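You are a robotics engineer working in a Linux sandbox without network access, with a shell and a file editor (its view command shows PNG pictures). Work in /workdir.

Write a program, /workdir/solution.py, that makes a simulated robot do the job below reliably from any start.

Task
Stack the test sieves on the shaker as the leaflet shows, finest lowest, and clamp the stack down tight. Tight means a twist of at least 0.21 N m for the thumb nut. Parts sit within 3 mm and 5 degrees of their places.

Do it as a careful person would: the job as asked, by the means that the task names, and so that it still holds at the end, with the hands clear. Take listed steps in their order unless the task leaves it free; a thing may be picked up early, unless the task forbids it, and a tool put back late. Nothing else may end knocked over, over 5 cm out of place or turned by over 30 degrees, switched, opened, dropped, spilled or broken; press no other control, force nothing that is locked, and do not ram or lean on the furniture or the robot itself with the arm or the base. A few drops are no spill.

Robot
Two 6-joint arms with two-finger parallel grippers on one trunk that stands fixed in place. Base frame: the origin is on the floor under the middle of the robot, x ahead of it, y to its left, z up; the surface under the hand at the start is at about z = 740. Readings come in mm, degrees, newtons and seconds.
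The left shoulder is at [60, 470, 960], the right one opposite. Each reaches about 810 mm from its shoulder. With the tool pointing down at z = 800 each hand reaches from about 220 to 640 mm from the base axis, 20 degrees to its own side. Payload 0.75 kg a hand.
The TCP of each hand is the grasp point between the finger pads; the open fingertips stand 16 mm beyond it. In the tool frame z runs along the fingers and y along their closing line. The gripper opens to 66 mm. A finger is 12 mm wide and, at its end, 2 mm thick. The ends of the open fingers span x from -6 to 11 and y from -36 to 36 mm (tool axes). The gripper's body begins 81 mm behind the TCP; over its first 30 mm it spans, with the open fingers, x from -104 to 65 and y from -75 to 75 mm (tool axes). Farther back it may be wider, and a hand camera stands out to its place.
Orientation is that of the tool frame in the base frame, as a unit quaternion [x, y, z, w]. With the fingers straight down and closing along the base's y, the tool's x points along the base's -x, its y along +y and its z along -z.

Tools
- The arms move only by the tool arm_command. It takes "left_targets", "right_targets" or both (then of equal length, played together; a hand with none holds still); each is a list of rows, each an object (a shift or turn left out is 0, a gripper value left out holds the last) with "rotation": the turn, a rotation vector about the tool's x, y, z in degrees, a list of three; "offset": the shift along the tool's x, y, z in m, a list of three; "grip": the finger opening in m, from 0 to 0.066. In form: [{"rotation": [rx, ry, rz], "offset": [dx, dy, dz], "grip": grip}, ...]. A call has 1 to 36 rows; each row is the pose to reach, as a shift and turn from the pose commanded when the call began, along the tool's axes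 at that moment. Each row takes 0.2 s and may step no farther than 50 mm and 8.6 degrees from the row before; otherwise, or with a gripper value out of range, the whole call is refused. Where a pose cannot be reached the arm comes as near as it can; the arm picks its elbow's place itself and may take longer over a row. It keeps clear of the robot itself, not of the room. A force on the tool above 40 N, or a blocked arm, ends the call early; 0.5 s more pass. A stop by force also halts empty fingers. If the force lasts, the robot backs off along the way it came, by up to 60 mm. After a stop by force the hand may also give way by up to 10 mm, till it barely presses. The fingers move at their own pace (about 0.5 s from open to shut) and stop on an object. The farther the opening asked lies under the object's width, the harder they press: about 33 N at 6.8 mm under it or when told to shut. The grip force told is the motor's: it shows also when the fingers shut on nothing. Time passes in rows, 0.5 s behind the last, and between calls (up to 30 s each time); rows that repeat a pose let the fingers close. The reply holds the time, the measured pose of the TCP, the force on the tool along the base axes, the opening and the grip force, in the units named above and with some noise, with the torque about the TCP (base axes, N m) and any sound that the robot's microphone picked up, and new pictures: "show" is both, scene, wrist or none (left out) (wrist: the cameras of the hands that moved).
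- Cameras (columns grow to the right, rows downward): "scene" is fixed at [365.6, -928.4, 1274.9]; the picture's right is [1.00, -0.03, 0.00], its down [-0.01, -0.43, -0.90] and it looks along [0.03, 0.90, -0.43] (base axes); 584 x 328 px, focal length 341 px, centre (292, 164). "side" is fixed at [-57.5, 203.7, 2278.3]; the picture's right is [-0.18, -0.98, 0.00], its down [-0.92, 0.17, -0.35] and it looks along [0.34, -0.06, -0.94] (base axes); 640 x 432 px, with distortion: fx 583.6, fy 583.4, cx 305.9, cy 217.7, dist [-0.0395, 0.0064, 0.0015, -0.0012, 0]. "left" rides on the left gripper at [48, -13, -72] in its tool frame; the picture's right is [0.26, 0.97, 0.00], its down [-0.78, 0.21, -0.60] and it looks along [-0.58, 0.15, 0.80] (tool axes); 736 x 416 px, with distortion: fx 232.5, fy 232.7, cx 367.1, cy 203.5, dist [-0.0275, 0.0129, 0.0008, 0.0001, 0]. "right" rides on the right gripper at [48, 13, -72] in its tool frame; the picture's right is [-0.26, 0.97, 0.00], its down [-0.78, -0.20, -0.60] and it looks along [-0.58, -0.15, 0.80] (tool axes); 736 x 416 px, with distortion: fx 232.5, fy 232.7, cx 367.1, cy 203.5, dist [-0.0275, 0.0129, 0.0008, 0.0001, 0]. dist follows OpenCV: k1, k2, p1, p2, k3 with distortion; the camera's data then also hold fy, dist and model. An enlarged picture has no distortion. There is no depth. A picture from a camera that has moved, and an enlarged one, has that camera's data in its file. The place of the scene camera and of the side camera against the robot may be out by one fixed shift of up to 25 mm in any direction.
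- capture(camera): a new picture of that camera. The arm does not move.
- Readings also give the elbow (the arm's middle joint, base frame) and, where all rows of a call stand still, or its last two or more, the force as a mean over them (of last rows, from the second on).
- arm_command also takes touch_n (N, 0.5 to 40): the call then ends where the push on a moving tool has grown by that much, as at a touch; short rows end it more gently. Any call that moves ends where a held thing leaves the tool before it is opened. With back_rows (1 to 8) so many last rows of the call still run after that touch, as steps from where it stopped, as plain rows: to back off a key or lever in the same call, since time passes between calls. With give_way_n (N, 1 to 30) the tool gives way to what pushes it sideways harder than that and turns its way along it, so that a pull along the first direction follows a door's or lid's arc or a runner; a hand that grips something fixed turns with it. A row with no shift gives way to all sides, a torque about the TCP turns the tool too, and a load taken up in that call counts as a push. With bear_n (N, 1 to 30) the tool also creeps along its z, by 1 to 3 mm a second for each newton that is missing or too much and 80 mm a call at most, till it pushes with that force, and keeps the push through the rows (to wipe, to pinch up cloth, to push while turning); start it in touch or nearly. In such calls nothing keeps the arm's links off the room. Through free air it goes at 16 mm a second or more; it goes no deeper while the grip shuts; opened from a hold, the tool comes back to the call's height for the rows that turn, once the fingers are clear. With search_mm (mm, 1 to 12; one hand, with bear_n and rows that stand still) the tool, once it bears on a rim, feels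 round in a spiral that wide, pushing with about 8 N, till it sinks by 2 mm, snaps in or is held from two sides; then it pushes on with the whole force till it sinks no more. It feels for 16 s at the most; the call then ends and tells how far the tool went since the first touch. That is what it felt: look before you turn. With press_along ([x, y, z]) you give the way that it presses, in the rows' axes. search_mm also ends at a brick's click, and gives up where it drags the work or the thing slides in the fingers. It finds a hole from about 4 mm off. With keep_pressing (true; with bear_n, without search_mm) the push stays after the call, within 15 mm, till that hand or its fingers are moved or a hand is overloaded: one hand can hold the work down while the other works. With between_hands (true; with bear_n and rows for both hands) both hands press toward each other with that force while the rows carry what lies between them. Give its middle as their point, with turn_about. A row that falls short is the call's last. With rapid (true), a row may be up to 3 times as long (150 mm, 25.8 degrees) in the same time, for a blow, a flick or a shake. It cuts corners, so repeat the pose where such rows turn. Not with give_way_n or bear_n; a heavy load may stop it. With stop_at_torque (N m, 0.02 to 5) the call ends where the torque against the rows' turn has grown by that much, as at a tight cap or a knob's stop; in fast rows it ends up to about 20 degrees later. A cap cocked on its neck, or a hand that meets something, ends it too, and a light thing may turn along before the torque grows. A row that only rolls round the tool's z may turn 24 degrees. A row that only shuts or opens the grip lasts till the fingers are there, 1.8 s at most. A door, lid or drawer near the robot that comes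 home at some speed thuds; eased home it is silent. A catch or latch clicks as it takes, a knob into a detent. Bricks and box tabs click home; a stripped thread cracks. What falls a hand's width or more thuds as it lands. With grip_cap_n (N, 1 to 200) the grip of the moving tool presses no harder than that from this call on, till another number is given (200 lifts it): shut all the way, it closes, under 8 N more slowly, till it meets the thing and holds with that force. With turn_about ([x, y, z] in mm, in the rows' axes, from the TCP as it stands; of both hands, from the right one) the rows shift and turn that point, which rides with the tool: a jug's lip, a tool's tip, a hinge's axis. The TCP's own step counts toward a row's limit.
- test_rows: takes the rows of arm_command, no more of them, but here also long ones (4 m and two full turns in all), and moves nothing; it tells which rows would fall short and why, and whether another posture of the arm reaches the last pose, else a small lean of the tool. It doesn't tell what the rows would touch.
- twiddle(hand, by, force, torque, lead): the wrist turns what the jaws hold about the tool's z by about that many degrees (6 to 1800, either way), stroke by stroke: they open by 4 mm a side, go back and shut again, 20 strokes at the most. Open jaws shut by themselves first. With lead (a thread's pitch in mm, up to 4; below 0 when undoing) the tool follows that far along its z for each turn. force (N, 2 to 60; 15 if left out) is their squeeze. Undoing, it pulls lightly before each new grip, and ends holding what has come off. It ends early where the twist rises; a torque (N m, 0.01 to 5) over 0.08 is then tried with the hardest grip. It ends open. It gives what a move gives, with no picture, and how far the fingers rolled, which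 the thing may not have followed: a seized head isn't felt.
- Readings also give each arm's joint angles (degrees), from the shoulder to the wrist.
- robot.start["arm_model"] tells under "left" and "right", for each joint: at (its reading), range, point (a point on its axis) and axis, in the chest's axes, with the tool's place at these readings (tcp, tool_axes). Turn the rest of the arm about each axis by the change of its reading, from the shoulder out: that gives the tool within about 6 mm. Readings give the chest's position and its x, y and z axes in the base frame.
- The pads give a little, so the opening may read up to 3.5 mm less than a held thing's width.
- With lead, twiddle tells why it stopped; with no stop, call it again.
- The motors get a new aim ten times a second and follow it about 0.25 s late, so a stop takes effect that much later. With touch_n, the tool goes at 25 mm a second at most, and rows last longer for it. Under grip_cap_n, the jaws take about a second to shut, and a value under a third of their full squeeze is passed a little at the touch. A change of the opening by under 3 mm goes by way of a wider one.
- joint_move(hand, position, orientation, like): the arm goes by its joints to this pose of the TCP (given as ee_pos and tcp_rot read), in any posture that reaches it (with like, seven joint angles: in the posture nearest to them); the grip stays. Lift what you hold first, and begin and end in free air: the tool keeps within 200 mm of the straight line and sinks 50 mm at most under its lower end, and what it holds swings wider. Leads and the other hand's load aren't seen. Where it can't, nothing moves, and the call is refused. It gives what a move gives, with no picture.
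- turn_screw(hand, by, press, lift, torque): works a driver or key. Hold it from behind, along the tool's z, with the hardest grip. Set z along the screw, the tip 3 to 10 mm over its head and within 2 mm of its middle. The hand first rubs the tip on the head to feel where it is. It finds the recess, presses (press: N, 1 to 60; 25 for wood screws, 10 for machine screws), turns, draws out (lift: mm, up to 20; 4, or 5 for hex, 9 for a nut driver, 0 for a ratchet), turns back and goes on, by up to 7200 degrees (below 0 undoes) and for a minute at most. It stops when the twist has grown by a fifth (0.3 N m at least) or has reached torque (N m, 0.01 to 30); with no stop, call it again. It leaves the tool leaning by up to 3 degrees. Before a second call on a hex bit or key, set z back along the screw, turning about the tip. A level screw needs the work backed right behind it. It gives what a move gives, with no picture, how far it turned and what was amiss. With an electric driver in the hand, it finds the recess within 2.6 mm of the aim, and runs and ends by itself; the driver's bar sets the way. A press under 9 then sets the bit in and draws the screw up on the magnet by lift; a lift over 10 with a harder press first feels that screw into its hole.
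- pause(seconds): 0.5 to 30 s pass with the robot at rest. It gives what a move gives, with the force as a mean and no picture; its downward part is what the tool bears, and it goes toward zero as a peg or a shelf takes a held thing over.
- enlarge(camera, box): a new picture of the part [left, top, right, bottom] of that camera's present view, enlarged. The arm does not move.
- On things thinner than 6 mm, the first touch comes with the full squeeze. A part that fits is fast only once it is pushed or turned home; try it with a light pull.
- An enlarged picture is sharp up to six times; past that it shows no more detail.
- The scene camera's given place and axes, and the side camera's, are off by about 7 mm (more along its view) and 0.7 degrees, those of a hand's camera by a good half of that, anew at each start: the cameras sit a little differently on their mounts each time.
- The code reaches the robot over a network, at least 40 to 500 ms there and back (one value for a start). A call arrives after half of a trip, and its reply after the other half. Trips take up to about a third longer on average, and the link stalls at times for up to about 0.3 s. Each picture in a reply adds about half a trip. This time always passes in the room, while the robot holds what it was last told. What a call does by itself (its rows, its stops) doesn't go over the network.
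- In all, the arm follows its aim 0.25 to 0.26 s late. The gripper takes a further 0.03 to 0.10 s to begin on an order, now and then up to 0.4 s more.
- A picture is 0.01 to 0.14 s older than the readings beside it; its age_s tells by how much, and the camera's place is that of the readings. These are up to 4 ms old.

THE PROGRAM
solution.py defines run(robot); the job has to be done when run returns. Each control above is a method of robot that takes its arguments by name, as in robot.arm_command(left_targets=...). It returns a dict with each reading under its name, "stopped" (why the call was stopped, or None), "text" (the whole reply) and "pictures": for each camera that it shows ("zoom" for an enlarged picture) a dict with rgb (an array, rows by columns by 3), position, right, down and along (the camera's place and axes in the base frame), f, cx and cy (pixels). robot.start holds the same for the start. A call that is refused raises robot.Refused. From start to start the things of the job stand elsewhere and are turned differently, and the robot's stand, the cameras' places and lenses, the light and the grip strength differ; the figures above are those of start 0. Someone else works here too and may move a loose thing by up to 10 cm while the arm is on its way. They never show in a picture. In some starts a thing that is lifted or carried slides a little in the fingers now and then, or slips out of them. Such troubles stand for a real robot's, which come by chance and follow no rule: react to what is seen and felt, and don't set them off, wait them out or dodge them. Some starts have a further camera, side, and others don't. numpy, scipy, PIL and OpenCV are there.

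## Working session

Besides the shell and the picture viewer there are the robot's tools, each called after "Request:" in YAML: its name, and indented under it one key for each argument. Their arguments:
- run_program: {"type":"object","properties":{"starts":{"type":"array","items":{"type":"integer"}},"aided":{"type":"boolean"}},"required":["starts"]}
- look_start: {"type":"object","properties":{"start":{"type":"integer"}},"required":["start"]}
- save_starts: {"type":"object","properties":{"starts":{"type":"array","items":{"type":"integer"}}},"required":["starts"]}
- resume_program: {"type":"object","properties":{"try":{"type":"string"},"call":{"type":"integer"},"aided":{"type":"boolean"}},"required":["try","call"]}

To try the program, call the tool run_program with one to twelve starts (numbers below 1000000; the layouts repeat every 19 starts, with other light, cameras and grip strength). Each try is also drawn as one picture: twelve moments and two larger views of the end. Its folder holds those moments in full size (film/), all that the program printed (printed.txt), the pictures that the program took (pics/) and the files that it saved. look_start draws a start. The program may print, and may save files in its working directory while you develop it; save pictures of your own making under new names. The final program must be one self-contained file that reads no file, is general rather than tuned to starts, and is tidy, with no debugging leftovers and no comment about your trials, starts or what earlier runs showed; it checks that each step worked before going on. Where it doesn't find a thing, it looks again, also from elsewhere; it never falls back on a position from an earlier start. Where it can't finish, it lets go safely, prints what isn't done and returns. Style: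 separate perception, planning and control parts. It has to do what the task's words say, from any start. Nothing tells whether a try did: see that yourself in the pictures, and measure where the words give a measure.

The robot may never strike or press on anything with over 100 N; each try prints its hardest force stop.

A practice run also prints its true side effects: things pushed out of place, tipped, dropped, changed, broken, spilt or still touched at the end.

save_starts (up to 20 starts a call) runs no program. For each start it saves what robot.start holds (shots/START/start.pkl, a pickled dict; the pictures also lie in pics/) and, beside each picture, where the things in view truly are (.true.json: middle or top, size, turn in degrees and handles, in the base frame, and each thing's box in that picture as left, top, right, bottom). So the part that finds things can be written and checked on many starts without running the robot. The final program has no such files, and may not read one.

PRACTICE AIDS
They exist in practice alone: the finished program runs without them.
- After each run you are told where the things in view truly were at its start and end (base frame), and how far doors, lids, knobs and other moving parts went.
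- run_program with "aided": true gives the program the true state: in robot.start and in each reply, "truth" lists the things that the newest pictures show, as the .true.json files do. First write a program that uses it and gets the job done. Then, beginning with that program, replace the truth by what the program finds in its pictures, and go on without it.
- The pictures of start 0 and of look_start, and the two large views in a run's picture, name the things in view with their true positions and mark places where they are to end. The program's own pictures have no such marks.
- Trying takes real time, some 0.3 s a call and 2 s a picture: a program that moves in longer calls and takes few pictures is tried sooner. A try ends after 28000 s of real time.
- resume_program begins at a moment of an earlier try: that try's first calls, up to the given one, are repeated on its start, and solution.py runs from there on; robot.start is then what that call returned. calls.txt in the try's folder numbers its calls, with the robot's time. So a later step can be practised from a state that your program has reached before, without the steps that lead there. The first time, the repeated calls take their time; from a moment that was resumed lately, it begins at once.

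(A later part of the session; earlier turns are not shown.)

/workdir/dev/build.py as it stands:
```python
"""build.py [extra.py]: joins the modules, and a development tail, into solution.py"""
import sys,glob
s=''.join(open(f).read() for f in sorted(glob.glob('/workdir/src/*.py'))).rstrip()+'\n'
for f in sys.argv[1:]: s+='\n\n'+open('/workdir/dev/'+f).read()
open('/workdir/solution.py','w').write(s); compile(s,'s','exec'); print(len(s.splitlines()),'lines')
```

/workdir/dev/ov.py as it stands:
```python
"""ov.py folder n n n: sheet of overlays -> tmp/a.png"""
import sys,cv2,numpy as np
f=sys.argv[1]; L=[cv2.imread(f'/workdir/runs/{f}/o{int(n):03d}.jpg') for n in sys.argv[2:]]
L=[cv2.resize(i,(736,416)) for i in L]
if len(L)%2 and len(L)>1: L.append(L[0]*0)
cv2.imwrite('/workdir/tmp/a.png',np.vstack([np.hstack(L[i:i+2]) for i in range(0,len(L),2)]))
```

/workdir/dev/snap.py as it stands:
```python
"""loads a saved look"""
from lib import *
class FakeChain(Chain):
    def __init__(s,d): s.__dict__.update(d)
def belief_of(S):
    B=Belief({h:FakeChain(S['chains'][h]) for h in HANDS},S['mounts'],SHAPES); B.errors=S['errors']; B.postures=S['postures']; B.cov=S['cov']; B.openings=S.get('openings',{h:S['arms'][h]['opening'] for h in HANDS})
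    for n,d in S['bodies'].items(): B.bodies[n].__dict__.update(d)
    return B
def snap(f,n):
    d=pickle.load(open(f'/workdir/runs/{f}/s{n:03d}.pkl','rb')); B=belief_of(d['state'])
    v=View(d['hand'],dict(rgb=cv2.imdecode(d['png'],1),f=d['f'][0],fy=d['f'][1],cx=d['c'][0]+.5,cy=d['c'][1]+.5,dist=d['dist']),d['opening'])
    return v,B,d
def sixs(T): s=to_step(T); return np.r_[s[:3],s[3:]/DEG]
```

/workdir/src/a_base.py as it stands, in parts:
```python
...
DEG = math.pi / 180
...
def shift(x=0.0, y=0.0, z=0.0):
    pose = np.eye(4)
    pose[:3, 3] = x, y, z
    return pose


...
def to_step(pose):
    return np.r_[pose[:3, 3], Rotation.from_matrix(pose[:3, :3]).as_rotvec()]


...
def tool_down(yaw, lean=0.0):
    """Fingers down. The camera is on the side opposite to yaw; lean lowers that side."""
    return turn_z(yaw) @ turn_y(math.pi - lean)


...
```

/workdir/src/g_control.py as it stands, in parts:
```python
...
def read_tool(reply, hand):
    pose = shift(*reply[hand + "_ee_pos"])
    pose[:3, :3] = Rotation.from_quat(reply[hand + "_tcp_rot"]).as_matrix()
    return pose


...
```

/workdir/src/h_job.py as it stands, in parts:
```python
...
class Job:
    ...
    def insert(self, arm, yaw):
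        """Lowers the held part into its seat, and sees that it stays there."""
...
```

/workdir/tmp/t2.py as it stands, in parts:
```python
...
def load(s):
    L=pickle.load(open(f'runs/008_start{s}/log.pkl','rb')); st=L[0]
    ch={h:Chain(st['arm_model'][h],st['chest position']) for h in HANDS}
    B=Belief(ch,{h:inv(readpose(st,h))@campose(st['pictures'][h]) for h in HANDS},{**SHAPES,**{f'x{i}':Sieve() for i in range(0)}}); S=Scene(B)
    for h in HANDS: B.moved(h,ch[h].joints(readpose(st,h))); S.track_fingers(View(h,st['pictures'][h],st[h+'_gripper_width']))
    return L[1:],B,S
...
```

Request:
resume_program:
  try: "028_start3"
  call: 122

```text
start 3: the program ran to its end; ended at 199 s after 1 calls; force stops 0; side effects: sieve is still touched; picture: runs/030_start3/film.png
truly, at the start (base frame, mm): catch pan middle [501.0, 372.0, 752.0], turned 35.0 degrees; test sieve middle [379.0, -148.0, 752.0], turned 30.0 degrees; test sieve middle [349.0, 175.0, 752.0], turned 37.0 degrees; test sieve middle [698.0, -174.0, 752.0], turned -161.0 degrees; test sieve middle [607.0, 190.0, 752.0], turned -119.0 degrees; test sieve middle [413.0, -315.0, 752.0], turned -46.0 degrees; test sieve middle [340.0, 414.0, 752.0], turned -72.0 degrees; test sieve middle [536.0, -167.0, 752.0], turned 149.0 degrees; sieve cover middle [462.0, 505.0, 753.0], turned 129.0 degrees; clamp yoke middle [588.0, -385.0, 747.0], turned 24.0 degrees; thumb nut middle [331.0, -47.0, 749.0], turned 71.0 degrees; thumb nut middle [354.0, 50.0, 749.0], turned 173.0 degrees
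truly, at the end (base frame, mm): catch pan middle [489.0, 40.0, 801.0], turned 139.0 degrees; test sieve middle [487.0, 40.0, 819.0], turned 90.0 degrees; test sieve middle [485.0, 41.0, 837.0], turned 90.0 degrees; test sieve middle [698.0, -174.0, 752.0], turned -161.0 degrees; test sieve middle [607.0, 190.0, 752.0], turned -119.0 degrees; test sieve middle [413.0, -315.0, 752.0], turned -46.0 degrees; test sieve middle [340.0, 414.0, 752.0], turned -72.0 degrees; test sieve middle [536.0, -167.0, 752.0], turned 149.0 degrees; sieve cover middle [462.0, 505.0, 753.0], turned 129.0 degrees; clamp yoke middle [588.0, -385.0, 747.0], turned 24.0 degrees; thumb nut middle [331.0, -47.0, 749.0], turned 71.0 degrees; thumb nut middle [354.0, 50.0, 749.0], turned 173.0 degrees; sieve leaflet middle [801.0, 252.0, 873.0], turned -99.0 degrees
time: 198.5
left_ee_pos: [449.1, 43.0, 848.7]
left_tcp_rot: [0.781, -0.618, 0.069, 0.057]
left_wrist_force: [12.5, -10.5, 5.1]
left_mean force: [2.11, -1.42, 7.12]
left_ft_torque: [-0.01, -0.12, -0.08]
left_gripper_width: 2.0
left_grasp_force: 32.7
left_joint angles: [45.8, 46.3, 0.0, 59.0, 6.0, 66.1, 147.0]
left_elbow: [237.3, 286.6, 1123.0]
right_ee_pos: [307.1, -442.6, 1077.9]
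right_tcp_rot: [-0.025, 0.999, -0.025, -0.023]
right_wrist_force: [1.1, 0.8, 0.6]
right_mean force: [1.48, 0.72, 0.16]
right_ft_torque: [0.0, -0.03, -0.08]
right_gripper_width: 19.5
right_grasp_force: 0.1
right_joint angles: [8.3, -18.9, 0.0, 106.2, -2.6, 95.7, 5.2]
right_elbow: [21.9, -472.2, 1262.3]
left joints allow a turn about the tool's z of: [320.0, -20.0]
the left tool went since the first touch: [-6.5, 4.8, -5.7]
chest position: [0.2, -0.1, 960.0]
chest axes: [[1.0, 0.0, 0.0], [0.0, 1.0, 0.0001], [0.0, 
moved [-6.5  5.  -5.5] 16.80000000000001
```

Request:
resume_program:
  try: "028_start3"
  call: 360

```text
start 3: the program ran to its end; ended at 537 s after 1 calls; force stops 0; side effects: sieve yoke is still touched; picture: runs/031_start3/film.png
truly, at the start (base frame, mm): catch pan middle [501.0, 372.0, 752.0], turned 35.0 degrees; test sieve middle [379.0, -148.0, 752.0], turned 30.0 degrees; test sieve middle [349.0, 175.0, 752.0], turned 37.0 degrees; test sieve middle [698.0, -174.0, 752.0], turned -161.0 degrees; test sieve middle [607.0, 190.0, 752.0], turned -119.0 degrees; test sieve middle [413.0, -315.0, 752.0], turned -46.0 degrees; test sieve middle [340.0, 414.0, 752.0], turned -72.0 degrees; test sieve middle [536.0, -167.0, 752.0], turned 149.0 degrees; sieve cover middle [462.0, 505.0, 753.0], turned 129.0 degrees; clamp yoke middle [588.0, -385.0, 747.0], turned 24.0 degrees; thumb nut middle [331.0, -47.0, 749.0], turned 71.0 degrees; thumb nut middle [354.0, 50.0, 749.0], turned 173.0 degrees
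truly, at the end (base frame, mm): catch pan middle [491.0, 40.0, 798.0], turned 140.0 degrees; test sieve middle [490.0, 40.0, 816.0], turned 90.0 degrees; test sieve middle [490.0, 39.0, 834.0], turned 91.0 degrees; test sieve middle [491.0, 39.0, 852.0], turned 103.0 degrees; test sieve middle [492.0, 38.0, 870.0], turned -93.0 degrees; test sieve middle [492.0, 38.0, 887.0], turned -91.0 degrees; test sieve middle [493.0, 38.0, 905.0], turned 18.0 degrees; test sieve middle [492.0, 37.0, 923.0], turned 88.0 degrees; sieve cover middle [492.0, 37.0, 943.0], turned 9.0 degrees; clamp yoke middle [493.0, 33.0, 991.0], turned 90.0 degrees; thumb nut middle [331.0, -47.0, 749.0], turned 71.0 degrees; thumb nut middle [354.0, 50.0, 749.0], turned 173.0 degrees; sieve leaflet middle [801.0, 252.0, 873.0], turned -99.0 degrees
time: 536.5
left_ee_pos: [495.3, 42.9, 1001.7]
left_tcp_rot: [0.688, 0.654, -0.225, 0.221]
left_wrist_force: [10.4, -7.5, 11.5]
left_mean force: [-1.24, 1.27, 7.22]
left_ft_torque: [0.23, 0.06, -0.2]
left_gripper_width: 23.5
left_grasp_force: 33.3
left_joint angles: [35.0, 39.4, 0.0, 49.1, 31.7, 72.2, -62.7]
left_elbow: [253.6, 332.6, 1151.3]
right_ee_pos: [333.6, -33.8, 1022.8]
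right_tcp_rot: [-0.195, 0.962, -0.005, 0.191]
right_wrist_force: [-1.0, -2.6, -1.7]
right_mean force: [-1.9, -4.62, -0.72]
right_ft_torque: [-0.03, 0.02, 0.06]
right_gripper_width: 66.2
right_grasp_force: 0.1
right_joint angles: [64.8, 22.1, 0.0, 69.3, -18.5, 76.1, 44.3]
right_elbow: [132.9, -318.0, 1213.3]
left joints allow a turn about the tool's z of: [110.0, -230.0]
the left tool went since the first touch: [2.0, -1.4, -0.6]
chest position: [0.1, -0.1, 960.0]
chest axes: [[1.0, 0.0, 0.0001], [0.0, 1.0, 0.0001
moved [ 2.  -1.6 -0.3] 16.799999999999955
```

```bash
cd /workdir; awk -F'[[ ]' '$2>=305 && $2<=322' runs/028_start5/log.txt | cut -c1-130; echo; grep -nE "MOVE|TROUBLE|REPLY|REFUSED" runs/028_start16/log.txt | sed -n '10,34p' | cut -c1-260
```

```text
[307 476s]   look 90 left [153.   0. 572. 237.]
[307 476s]     track cover OK sup 0.93 sh 0.97 sc 0.73 [ 0.1   0.56 -1.35  0.3  -0.66 -0.  ]
[307 476s]  rests True [-0.05  0.36 -1.05  0.3  -0.62  0.  ]
[307 476s]  stack yoke
[307 476s] MOVE yoke  right twist 0 lean 8 spin 319 turn 131 cost 2.8 [303.14   2.5 ] 3.3s
[307 476s]  pick yoke right
[307 476s]  park left
[310 487s]   look 91 right [ 58.   0. 533. 269.]
[310 487s]     track yoke OK sup 0.99 sh 0.69 sc 0.77 [-0.82  0.82 -1.33 -0.12  0.04 -0.07]
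[312 490s]   dock [ -0.46  -3.13 -29.06  -0.09  -0.01  -0.2 ] -> [0.43 1.77 0.8  0.04 0.14 0.12]
[313 490s]   look 92 right [  0.   0. 525. 297.]
[313 490s]     track yoke OK sup 1.00 sh 0.68 sc 0.79 [ 0.91 -0.36  1.04  0.06 -0.06  0.01]
[315 492s]   dock [0.55 2.61 1.52 0.13 0.11 0.22] -> [ 0.85  0.13  1.    0.16  0.1  -0.02]
[316 493s]   sink 16.0 [ 1.91  2.24  1.15  0.52 -0.67 -0.24] F [-9.1  -4.7   5.1   0.02  0.1  -0.02] w 44.1
[319 495s]   look 93 right [  0.   0. 568. 321.]
[319 495s]     track yoke FAIL sup 0.98 sh 0.24 sc 0.80 [-0.01  1.71 -0.22  0.1   0.21  0.12]
[319 495s] TROUBLE Trouble('the yoke is not in the hand')
[320 495s]   look 94 right [  0.   0. 568. 321.]
[320 495s]     track yoke FAIL sup 0.98 sh 0.24 sc 0.80 [-0.    1.72 -0.25  0.14  0.19  0.11]
[320 495s]  stack yoke
[320 495s]  park right

349:[274 401s] TROUBLE Trouble('the red is not where it was')
355:[278 410s] MOVE red label left twist 90 lean 14 spin 294 turn -99 cost 1.6 None 0.0s
384:[298 433s] MOVE black label right twist -90 lean -35 spin 276 turn -51 cost 6.6 [307.84 -60.99] 2.7s
397:[312 465s]    REPLY arm_command None ["right hand out of reach, approached as far as the arm can: row 18 (row 18: the arm would meet the robot's body; short by 21.0 mm and 0.0 degrees)"]
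400:[313 465s] REFUSED joint_move it found no way there; nothing moved
401:[314 467s]    REPLY arm_command None ["right hand out of reach, approached as far as the arm can: row 1 (row 1: the arm would meet the robot's body; short by 40.0 mm and 2.0 degrees)"]
402:[314 467s] REFUSED joint_move it found no way there; nothing moved
403:[315 468s]    REPLY arm_command None ["right hand out of reach, approached as far as the arm can: row 1 (row 1: the arm would meet the robot's body; short by 17.0 mm and 1.0 degrees)"]
405:[315 468s] REFUSED joint_move it found no way there; nothing moved
406:[316 469s]    REPLY arm_command None ["right hand out of reach, approached as far as the arm can: row 1 (row 1: the arm would meet the robot's body; short by 30.0 mm and 0.0 degrees)"]
412:[319 472s] MOVE black label left twist 90 lean 14 spin 180 turn -1 cost 1.7 None 0.0s
443:[342 506s] MOVE cover  left twist 0 lean 24 spin 45 turn -60 cost 2.2 None 0.2s
474:[366 542s] MOVE yoke  right twist 0 lean 0 spin 96 turn 9 cost 4.7 [307.45 -95.17] 2.9s
477:[368 551s]    REPLY arm_command None ['right hand out of reach, approached as far as the arm can: row 1 (row 1: joint 5 at its end (1 is at the shoulder); short by 4.0 mm and 0.0 degrees)']
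480:[369 551s] REFUSED joint_move it found no way there; nothing moved
481:[370 556s] REFUSED joint_move it found no way there; nothing moved
485:[372 557s] REFUSED joint_move it found no way there; nothing moved
486:[373 559s] REFUSED joint_move it found no way there; nothing moved
488:[374 561s] REFUSED joint_move it found no way there; nothing moved
489:[375 562s] REFUSED joint_move it found no way there; nothing moved
491:[376 564s] REFUSED joint_move it found no way there; nothing moved
492:[377 566s] REFUSED joint_move it found no way there; nothing moved
494:[378 567s] REFUSED joint_move it found no way there; nothing moved
499:[383 576s]    REPLY arm_command None ['right hand out of reach, approached as far as the arm can: row 15 (row 15: joint 5 at its end (1 is at the shoulder); short by 11.0 mm and 2.0 degrees)']
502:[384 576s] TROUBLE Trouble('the yoke is not in the hand')
```

```bash
cd /workdir; awk -F'[[ ]' '$2>=338 && $2<=360' runs/028_start3/log.txt | cut -c1-130; grep -h "MOVE yoke" runs/028_start*/log.txt | cut -c1-120
```

```text
[338 496s]   look 85 left [294.   0. 736. 250.]
[338 496s]     track yoke OK sup 1.00 sh 0.63 sc 0.83 [-2.38 -0.62 -2.13 -0.08  0.09  0.05]
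[340 498s]   dock [  1.01   1.58 -29.58   0.11  -0.17   0.2 ] -> [-0.61 -3.52  2.49 -0.32 -0.04 -0.29]
[341 498s]   look 86 left [291.   0. 736. 252.]
[341 498s]     track yoke OK sup 1.00 sh 0.71 sc 0.86 [ 0.27  0.56  0.32 -0.03 -0.09  0.02]
[343 500s]   dock [-1.43 -2.53  2.39 -0.13 -0.06 -0.22] -> [-0.12 -0.96 -0.18 -0.26  0.25 -0.2 ]
[344 500s]   sink 17.2 [ 1.53 -1.39  0.83 -0.24 -0.02  0.01] F [-1.5   6.7   6.    0.1   0.11 -0.09] w 43.7
[347 503s]   look 87 left [256.   0. 736. 271.]
[347 503s]     track yoke OK sup 1.00 sh 0.45 sc 0.87 [ 0.12  0.64 -0.72 -0.   -0.1   0.01]
[347 503s]  insert left 
[348 508s]  watcher left
[350 512s]   look 88 left [258.   0. 736. 270.]
[350 512s]     track yoke OK sup 1.00 sh 0.45 sc 0.82 [ 0.11  0.15 -0.1  -0.23 -0.09 -0.01]
[350 512s]     track shaker FAIL sup 0.00 sh 0.03 sc -inf [-0.  0. -0. -0.  0. -0.]
[350 512s]     track black FAIL sup 0.00 sh 0.03 sc -inf [ 0.  0.  0. -0.  0.  0.]
[350 512s]     track cover OK sup 0.92 sh 0.25 sc 0.65 [-0.35  1.29  0.06  0.13 -0.    0.02]
[351 512s]   look 89 right [309. 211. 523. 332.]
[351 512s]     track shaker OK sup 0.98 sh 0.17 sc 0.76 [ 0.9  -0.37  0.27 -0.04 -0.02 -0.07]
[351 512s]     track black FAIL sup 0.00 sh 0.03 sc -inf [ 0.  0.  0.  0. -0. -0.]
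[351 512s]     track cover OK sup 0.88 sh 0.61 sc 0.57 [ 0.81  1.2  -0.49  0.14 -0.22 -0.01]
[351 512s]     track yoke OK sup 0.93 sh 0.75 sc 0.65 [ 0.86 -0.26  0.7  -0.57 -0.13 -0.22]
[353 514s]   dock [ -2.29  -0.84 -12.    -0.43   0.24  -0.13] -> [ 1.85 -2.04  0.77 -0.37  0.35  0.27]
[354 514s]   look 90 left [259.   0. 736. 270.]
[354 514s]     track yoke OK sup 1.00 sh 0.45 sc 0.83 [-0.05  0.04 -0.08  0.05  0.04  0.04]
[354 514s]     track shaker FAIL sup 0.00 sh 0.00 sc -inf [ 0. -0.  0. -0. -0. -0.]
[354 514s]     track black FAIL sup 0.00 sh 0.06 sc -inf [ 0.  0.  0. -0. -0.  0.]
[354 514s]     track cover OK sup 0.96 sh 0.16 sc 0.69 [ 0.24  0.22  0.07 -0.01 -0.   -0.  ]
[355 514s]   look 91 right [307. 198. 518. 318.]
[355 514s]     track shaker OK sup 0.95 sh 0.20 sc 0.73 [0.02 0.63 0.05 0.05 0.01 0.11]
[355 514s]     track black FAIL sup 0.46 sh 0.20 sc 0.28 [-0.15 -0.05 -0.08  0.   -0.03  0.  ]
[355 514s]     track cover OK sup 0.95 sh 0.86 sc 0.61 [ 0.14  0.74 -0.3  -0.01 -0.06  0.05]
[355 514s]     track yoke OK sup 0.90 sh 0.72 sc 0.63 [-0.05 -0.1  -0.08  0.1  -0.12 -0.09]
[357 517s]   dock [ 2.25  0.14 -1.12 -0.16  0.16  0.38] -> [-0.05 -2.12  0.7  -0.5   0.04  0.33]
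[359 519s]   dock [-0.05 -2.12  0.7  -0.5   0.04  0.33] -> [ 0.4   0.07 -0.   -0.4   0.28  0.25]
[360 520s]   sink 31.0 [ -1.4    3.92 -28.43   2.53   1.83   0.03] F [ 2.1   0.7  18.7   0.28  0.13 -0.02] w 23.5
[276 494s] MOVE yoke  right twist 0 lean 0 spin 342 turn 108 cost 4.1 [305.73 -76.75] 3.1s
[281 511s] MOVE yoke  right twist 0 lean 0 spin 342 turn 108 cost 4.1 [305.62 -76.68] 3.0s
[300 539s] MOVE yoke  left twist 0 lean 30 spin 270 turn 0 cost 2.4 None 0.0s
[351 571s] MOVE yoke  right twist 0 lean 0 spin 338 turn -8 cost 11.2 [410.07 -56.19] 1.7s
[369 600s] MOVE yoke  left twist 0 lean -46 spin 150 turn -59 cost 9.5 None 0.0s
[360 502s] MOVE yoke  right twist 0 lean 16 spin 83 turn -8 cost 11.5 [355.85  56.6 ] 1.7s
[385 549s] MOVE yoke  right twist 0 lean 16 spin 81 turn -6 cost 11.5 [355.79  56.54] 1.8s
[402 573s] MOVE yoke  left twist 0 lean -46 spin 75 turn 15 cost 8.9 None 0.0s
[322 466s] MOVE yoke  right twist 0 lean 0 spin 1 turn 74 cost 4.7 [350.69 -44.49] 2.7s
[342 498s] MOVE yoke  left twist 0 lean 35 spin 255 turn 15 cost 3.2 None 0.0s
[366 542s] MOVE yoke  right twist 0 lean 0 spin 96 turn 9 cost 4.7 [307.45 -95.17] 2.9s
[397 600s] MOVE yoke  right twist 0 lean 0 spin 96 turn 9 cost 4.8 [307.43 -95.1 ] 2.8s
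[270 393s] MOVE yoke  right twist 0 lean 8 spin 1 turn -31 cost 11.1 [352.53 -79.25] 2.1s
[288 420s] MOVE yoke  left twist 0 lean -46 spin 150 turn -60 cost 9.4 None 0.0s
[317 457s] MOVE yoke  right twist 0 lean 8 spin 24 turn 96 cost 5.6 [ 312.25 -141.42] 2.4s
[335 485s] MOVE yoke  left twist 0 lean 35 spin 300 turn -30 cost 3.8 None 0.0s
[438 590s] MOVE yoke  left twist 0 lean 30 spin 271 turn -0 cost 3.2 None 0.0s
[248 426s] MOVE yoke  right twist 0 lean 0 spin 35 turn 55 cost 4.3 [310.95 -44.01] 3.4s
[266 457s] MOVE yoke  left twist 0 lean 30 spin 270 turn 0 cost 2.8 None 0.0s
[307 476s] MOVE yoke  right twist 0 lean 8 spin 319 turn 131 cost 2.8 [303.14   2.5 ] 3.3s
[289 410s] MOVE yoke  right twist 0 lean 0 spin 344 turn 121 cost 3.2 [303.39 -42.58] 3.1s
[307 438s] MOVE yoke  left twist 0 lean 16 spin 285 turn -15 cost 1.7 None 0.0s
[340 524s] MOVE yoke  right twist 0 lean 8 spin 22 turn 53 cost 4.6 [305.92  44.23] 2.8s
[358 554s] MOVE yoke  left twist 0 lean 30 spin 255 turn 16 cost 2.6 None 0.0s
[347 525s] MOVE yoke  right twist 0 lean 0 spin 65 turn 40 cost 3.4 [305.71 -83.62] 2.6s
[367 555s] MOVE yoke  left twist 0 lean 24 spin 284 turn -14 cost 1.8 None 0.0s
```

```bash
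cd /workdir; cat > tmp/q6.py <<'E'
import sys,pickle; sys.path.insert(0,'/workdir/dev')
from snap import *
f='/workdir/runs/'+sys.argv[1]; M=pickle.load(open(f+'/moves.pkl','rb')); st=pickle.load(open(f+'/start.pkl','rb')); h=sys.argv[2]
for n,name,k,r in M:
    if int(sys.argv[3])<=n<=int(sys.argv[4]): print(n,name,[a for a in k if 'targ' in a or a=='hand'],r[h+'_ee_pos'],r[h+'_joint angles'],r[h+'_wrist_force'],r[h+'_gripper_width'])
if len(sys.argv)>5: print(st['arm_model'][h]['range'])
E
python tmp/q6.py 028_start16 right 310 317 1;  python tmp/q6.py 028_start16 right 366 385; python tmp/q6.py 028_start1 right 215 223;  python tmp/q6.py 028_start1 right 276 284;  awk -F'[[ ]' '$2>=276 && $2<=284' runs/028_start1/log.txt | cut -c1-130
```

```text
310 arm_command ['right_targets'] [647.0, -175.4, 786.2] [31.3, 55.3, 0.0, 61.5, -29.1, 33.1, -136.9] [6.7, 4.3, -5.6] 2.5
312 arm_command ['right_targets'] [278.2, -73.5, 828.0] [75.9, 42.0, 0.0, 80.8, -35.7, 80.6, -46.8] [0.9, 2.1, 2.0] 2.4
314 arm_command ['right_targets'] [278.1, -73.7, 827.5] [75.9, 42.1, 0.0, 80.9, -35.8, 80.6, -46.8] [0.6, 2.3, 2.4] 2.5
315 arm_command ['right_targets'] [277.9, -73.9, 826.9] [75.9, 42.1, 0.0, 81.0, -35.8, 80.4, -46.8] [1.2, 1.6, 2.8] 2.5
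316 arm_command ['right_targets'] [277.9, -74.1, 826.7] [75.9, 42.1, 0.0, 81.0, -35.8, 80.4, -46.8] [1.3, 1.9, 2.8] 2.5
317 arm_command ['right_targets'] [278.4, -74.4, 826.3] [75.9, 42.1, 0.0, 81.2, -36.0, 80.3, -46.4] [0.5, 2.8, 2.2] 19.5
[[-175.0, 175.0], [-104.0, 70.0], [0.0, 0.0], [2.0, 178.0], [-175.0, 175.0], [-105.0, 126.0], [-175.0, 175.0]]
367 arm_command ['left_targets'] [314.6, -432.0, 1233.0] [12.7, -10.2, 0.0, 66.6, -6.6, 123.1, 10.6] [-0.2, -0.5, -1.9] 19.5
368 arm_command ['right_targets'] [320.2, -432.0, 1245.9] [12.8, -7.7, 0.0, 61.0, -7.2, 125.7, 9.6] [-5.7, -1.4, -8.3] 44.5
370 arm_command ['right_targets'] [606.7, -348.7, 933.4] [14.7, 46.1, 0.0, 42.6, -6.1, 90.7, -79.1] [-16.9, -5.2, -3.2] 44.5
371 arm_command ['right_targets'] [582.4, -322.2, 845.6] [18.0, 45.7, 0.0, 60.3, -6.3, 74.8, -73.9] [15.3, 3.8, -1.3] 44.5
373 arm_command ['right_targets'] [568.0, -357.2, 882.6] [15.3, 36.8, 0.0, 69.4, -7.6, 72.6, -79.1] [13.4, 3.0, -0.5] 44.5
374 arm_command ['right_targets'] [547.0, -309.2, 809.3] [21.0, 40.8, 0.0, 77.1, -8.1, 60.6, -71.7] [1.3, -0.1, 3.3] 44.5
375 arm_command ['right_targets'] [517.7, -368.5, 871.7] [14.9, 25.9, 0.0, 90.5, -6.7, 59.3, -80.0] [9.5, 2.5, -1.8] 44.5
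376 arm_command ['right_targets'] [498.2, -317.2, 794.2] [21.6, 32.8, 0.0, 95.8, -7.7, 46.8, -71.7] [2.1, -0.2, 3.4] 44.5
377 arm_command ['right_targets'] [445.8, -387.4, 887.0] [12.4, 11.3, 0.0, 110.2, -0.7, 52.3, -85.4] [8.0, 3.0, -1.8] 44.5
378 arm_command ['right_targets'] [440.2, -338.3, 808.0] [19.3, 21.3, 0.0, 113.5, -0.7, 37.9, -78.5] [1.9, -0.6, 2.7] 44.5
379 arm_command ['right_targets'] [431.8, -316.1, 777.0] [22.8, 26.0, 0.0, 113.3, -1.3, 34.3, -74.5] [-6.9, -3.5, 3.3] 44.5
380 arm_command ['right_targets'] [433.7, -315.2, 776.7] [22.8, 26.2, 0.0, 113.1, -1.4, 34.1, -74.4] [-4.3, -2.7, 2.8] 0.0
381 arm_command ['right_targets'] [430.5, -321.4, 800.4] [22.6, 22.6, 0.0, 113.1, -2.5, 38.7, -74.2] [1.7, 0.2, -5.3] 0.0
383 arm_command ['right_targets'] [393.8, -305.1, 1221.4] [32.6, 13.7, 0.0, 39.6, -14.6, 125.6, 11.2] [-8.1, -6.8, -10.8] 0.0
215 arm_command ['right_targets'] [639.1, -144.4, 786.4] [33.5, 57.7, 0.0, 55.6, -23.4, 37.5, -136.9] [11.9, 8.8, -6.3] 1.7
217 arm_command ['right_targets'] [316.4, -101.6, 820.2] [68.7, 25.2, 0.0, 113.5, -58.8, 37.8, -74.9] [0.4, 1.9, 2.3] 1.3
219 arm_command ['right_targets'] [315.9, -102.2, 820.0] [68.7, 25.2, 0.0, 113.6, -58.9, 37.8, -74.9] [1.2, 1.6, 3.3] 1.3
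220 arm_command ['right_targets'] [315.7, -102.3, 819.7] [68.7, 25.3, 0.0, 113.6, -58.9, 37.8, -74.9] [1.2, 0.8, 2.1] 1.3
221 arm_command ['right_targets'] [315.9, -102.5, 819.3] [68.7, 25.3, 0.0, 113.6, -58.9, 37.8, -74.9] [1.0, 1.4, 2.2] 1.3
222 arm_command ['right_targets'] [316.5, -102.0, 819.6] [68.7, 25.3, 0.0, 113.7, -59.9, 37.7, -74.2] [0.8, 0.3, 3.6] 20.2
223 arm_command ['right_targets'] [311.9, -103.4, 850.6] [69.4, 20.6, 0.0, 113.8, -55.0, 40.7, -79.8] [3.2, 5.4, -5.2] 20.2
277 arm_command ['left_targets'] [272.5, -450.7, 1197.2] [3.2, -26.7, 0.0, 88.9, 2.2, 109.4, 8.5] [-0.6, 0.6, -0.8] 20.2
278 arm_command ['right_targets'] [465.7, -497.2, 938.1] [-5.3, 8.6, 0.0, 103.3, 3.3, 61.2, 14.7] [0.7, 1.1, 3.7] 44.2
280 joint_move ['hand'] [477.8, -497.2, 756.6] [-3.2, 35.6, 0.0, 99.8, -1.4, 49.0, 19.9] [-2.3, -0.8, 10.6] 43.2
281 joint_move ['hand'] [477.6, -497.3, 756.8] [-3.2, 35.5, 0.0, 99.8, -1.3, 49.0, 19.8] [-1.0, 0.2, 1.1] 44.1
282 arm_command ['right_targets'] [468.7, -493.6, 804.7] [-3.2, 26.6, 0.0, 104.6, -0.2, 50.0, 19.7] [8.3, -1.8, -3.0] 44.0
284 joint_move ['hand'] [469.1, -489.1, 784.0] [-2.4, 29.2, 0.0, 104.9, -0.6, 47.1, 20.4] [0.4, -0.8, 2.4] 44.0
[276 494s]   look 69 left [158.   0. 600. 250.]
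[276 494s]     track cover OK sup 0.91 sh 0.98 sc 0.65 [ 0.39  0.04 -0.75  0.13 -0.14 -0.  ]
[276 494s]  rests True [ 0.22  0.01 -0.58  0.12 -0.14 -0.  ]
[276 494s]  stack yoke
[276 494s] MOVE yoke  right twist 0 lean 0 spin 342 turn 108 cost 4.1 [305.73 -76.75] 3.1s
[276 494s]  pick yoke right
[276 494s]  park left
[279 507s]   look 70 right [172.   0. 503. 187.]
[279 507s]     track yoke OK sup 1.00 sh 0.70 sc 0.71 [ 0.21 -1.48 -0.26 -0.16 -0.08  0.02]
[280 510s]    REPLY joint_move stopped (right hand): the force on the tool passed its limit at 53 N (the readings are from after t
[280 510s] TROUBLE Stopped('the right arm stopped: stopped (right hand): the force on the tool passed its limit at 53 N (the readi
[281 511s]    REPLY joint_move None ['stops so far: 1, the hardest at 53 N']
[281 511s]  stack yoke
[281 511s] MOVE yoke  right twist 0 lean 0 spin 342 turn 108 cost 4.1 [305.62 -76.68] 3.0s
[281 511s]  pick yoke right
[282 516s]    REPLY arm_command None ['stops so far: 1, the hardest at 53 N']
[283 516s]   look 71 right [ 85.   0. 586. 283.]
[283 516s]     track yoke OK sup 1.00 sh 0.74 sc 0.70 [-0.97  0.66 -0.8  -0.08  0.02 -0.03]
[284 518s]    REPLY joint_move None ['stops so far: 1, the hardest at 53 N']
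```

```bash
cd /workdir; cat > dev/r4.py <<'E'
def main(robot):
    import re
    hand = 'right'; T0 = read_tool(robot.start, hand); out = []
    def row(T):
        s = to_step(inv(T0) @ T); return {"offset": (s[:3] / 1000).tolist(), "rotation": (s[3:] / DEG).tolist()}
    first = True
    for yaw, lean in ((0, 0), (90, 0), (0, 35), (150, -35)):
        for y in (-230, -60, 60):
            line_ = []
            for z in (760, 800, 840, 880, 920, 980, 1060):
                xs = list(range(400, 90, -10))
                rows = [row(shift(400, y, 1000) @ tool_down(yaw * DEG, lean * DEG))] + [row(shift(x, y, z) @ tool_down(yaw * DEG, lean * DEG)) for x in xs]
                r = robot.r.test_rows(right_targets=rows); t = r['text']
                if first: print(t[:700]); first = False
                m = re.search(r"row (\d+): ([^;]*)", t)
                line_.append('-' if not m else '%d%s' % (([400] + xs)[int(m.group(1)) - 1], 'B' if 'body' in m.group(2) else 'j'))
            print(yaw, lean, y, line_)
E
python dev/build.py spy.py r4.py
```

```text
1837 lines
```

Request:
run_program:
  starts: [1]

```text
start 1: the program ran to its end; ended at 32 s after 84 calls; force stops 0; side effects: none; picture: runs/032_start1/film.png
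truly, at the start (base frame, mm): catch pan middle [561.0, 424.0, 752.0], turned -82.0 degrees; test sieve middle [433.0, -159.0, 752.0], turned -3.0 degrees; test sieve middle [402.0, 238.0, 752.0], turned -73.0 degrees; test sieve middle [536.0, -298.0, 752.0], turned -116.0 degrees; test sieve middle [589.0, 242.0, 752.0], turned 178.0 degrees; test sieve middle [331.0, -304.0, 752.0], turned -87.0 degrees; test sieve middle [419.0, 382.0, 752.0], turned 171.0 degrees; test sieve middle [639.0, -103.0, 752.0], turned 55.0 degrees; sieve cover middle [459.0, 537.0, 753.0], turned 42.0 degrees; clamp yoke middle [464.0, -491.0, 747.0], turned -19.0 degrees; thumb nut middle [372.0, -10.0, 749.0], turned -112.0 degrees; thumb nut middle [348.0, 107.0, 749.0], turned -180.0 degrees
truly, at the end (base frame, mm): catch pan middle [561.0, 424.0, 752.0], turned -82.0 degrees; test sieve middle [433.0, -159.0, 752.0], turned -3.0 degrees; test sieve middle [402.0, 238.0, 752.0], turned -73.0 degrees; test sieve middle [536.0, -298.0, 752.0], turned -116.0 degrees; test sieve middle [589.0, 242.0, 752.0], turned 178.0 degrees; test sieve middle [331.0, -304.0, 752.0], turned -87.0 degrees; test sieve middle [419.0, 382.0, 752.0], turned 171.0 degrees; test sieve middle [639.0, -103.0, 752.0], turned 55.0 degrees; sieve cover middle [459.0, 537.0, 753.0], turned 42.0 degrees; clamp yoke middle [464.0, -491.0, 747.0], turned -19.0 degrees; thumb nut middle [372.0, -10.0, 749.0], turned -112.0 degrees; thumb nut middle [348.0, 107.0, 749.0], turned -180.0 degrees
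right hand would fall short: row 20, 21, 22, 23, 24, 25, 26, 27, 28, 29, 30, 31, 32 (row 20: the arm would meet the robot's body; short by 11.0 mm and 0.0 degrees; no clear posture reaches the last pose from here)
0 0 -230 ['220B', '190B', '180B', '-', '-', '-', '-']
0 0 -60 ['200B', '190B', '180B', '-', '-', '-', '400j']
0 0 60 ['400j', '400j', '400j', '400j', '400j', '400j', '400j']
90 0 -230 ['230B', '220B', '200B', '-', '-', '-', '-']
90 0 -60 ['230B', '220B', '200B', '-', '-', '-', '400j']
90 0 60 ['400j', '400j', '400j', '400j', '400j', '400j', '400j']
0 35 -230 ['270B', '270B', '170B', '-', '-', '-', '-']
0 35 -60 ['270B', '260B', '170B', '-', '-', '-', '-']
0 35 60 ['400j', '400j', '400j', '400j', '400j', '400j', '400j']
150 -35 -230 ['320B', '310B', '190B', '-', '-', '-', '-']
150 -35 -60 ['320B', '310B', '180B', '-', '-', '-', '-']
150 -35 60 ['400j', '400j', '400j', '400j', '400j', '400j', '400j']
```

View /workdir/start0/pics/000_scene.png

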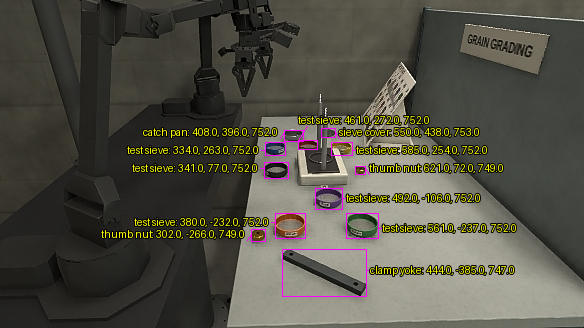

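```bash
cd /workdir; python dev/ov.py 028_start3 90 91 92 93
```

```text
(no output)
```

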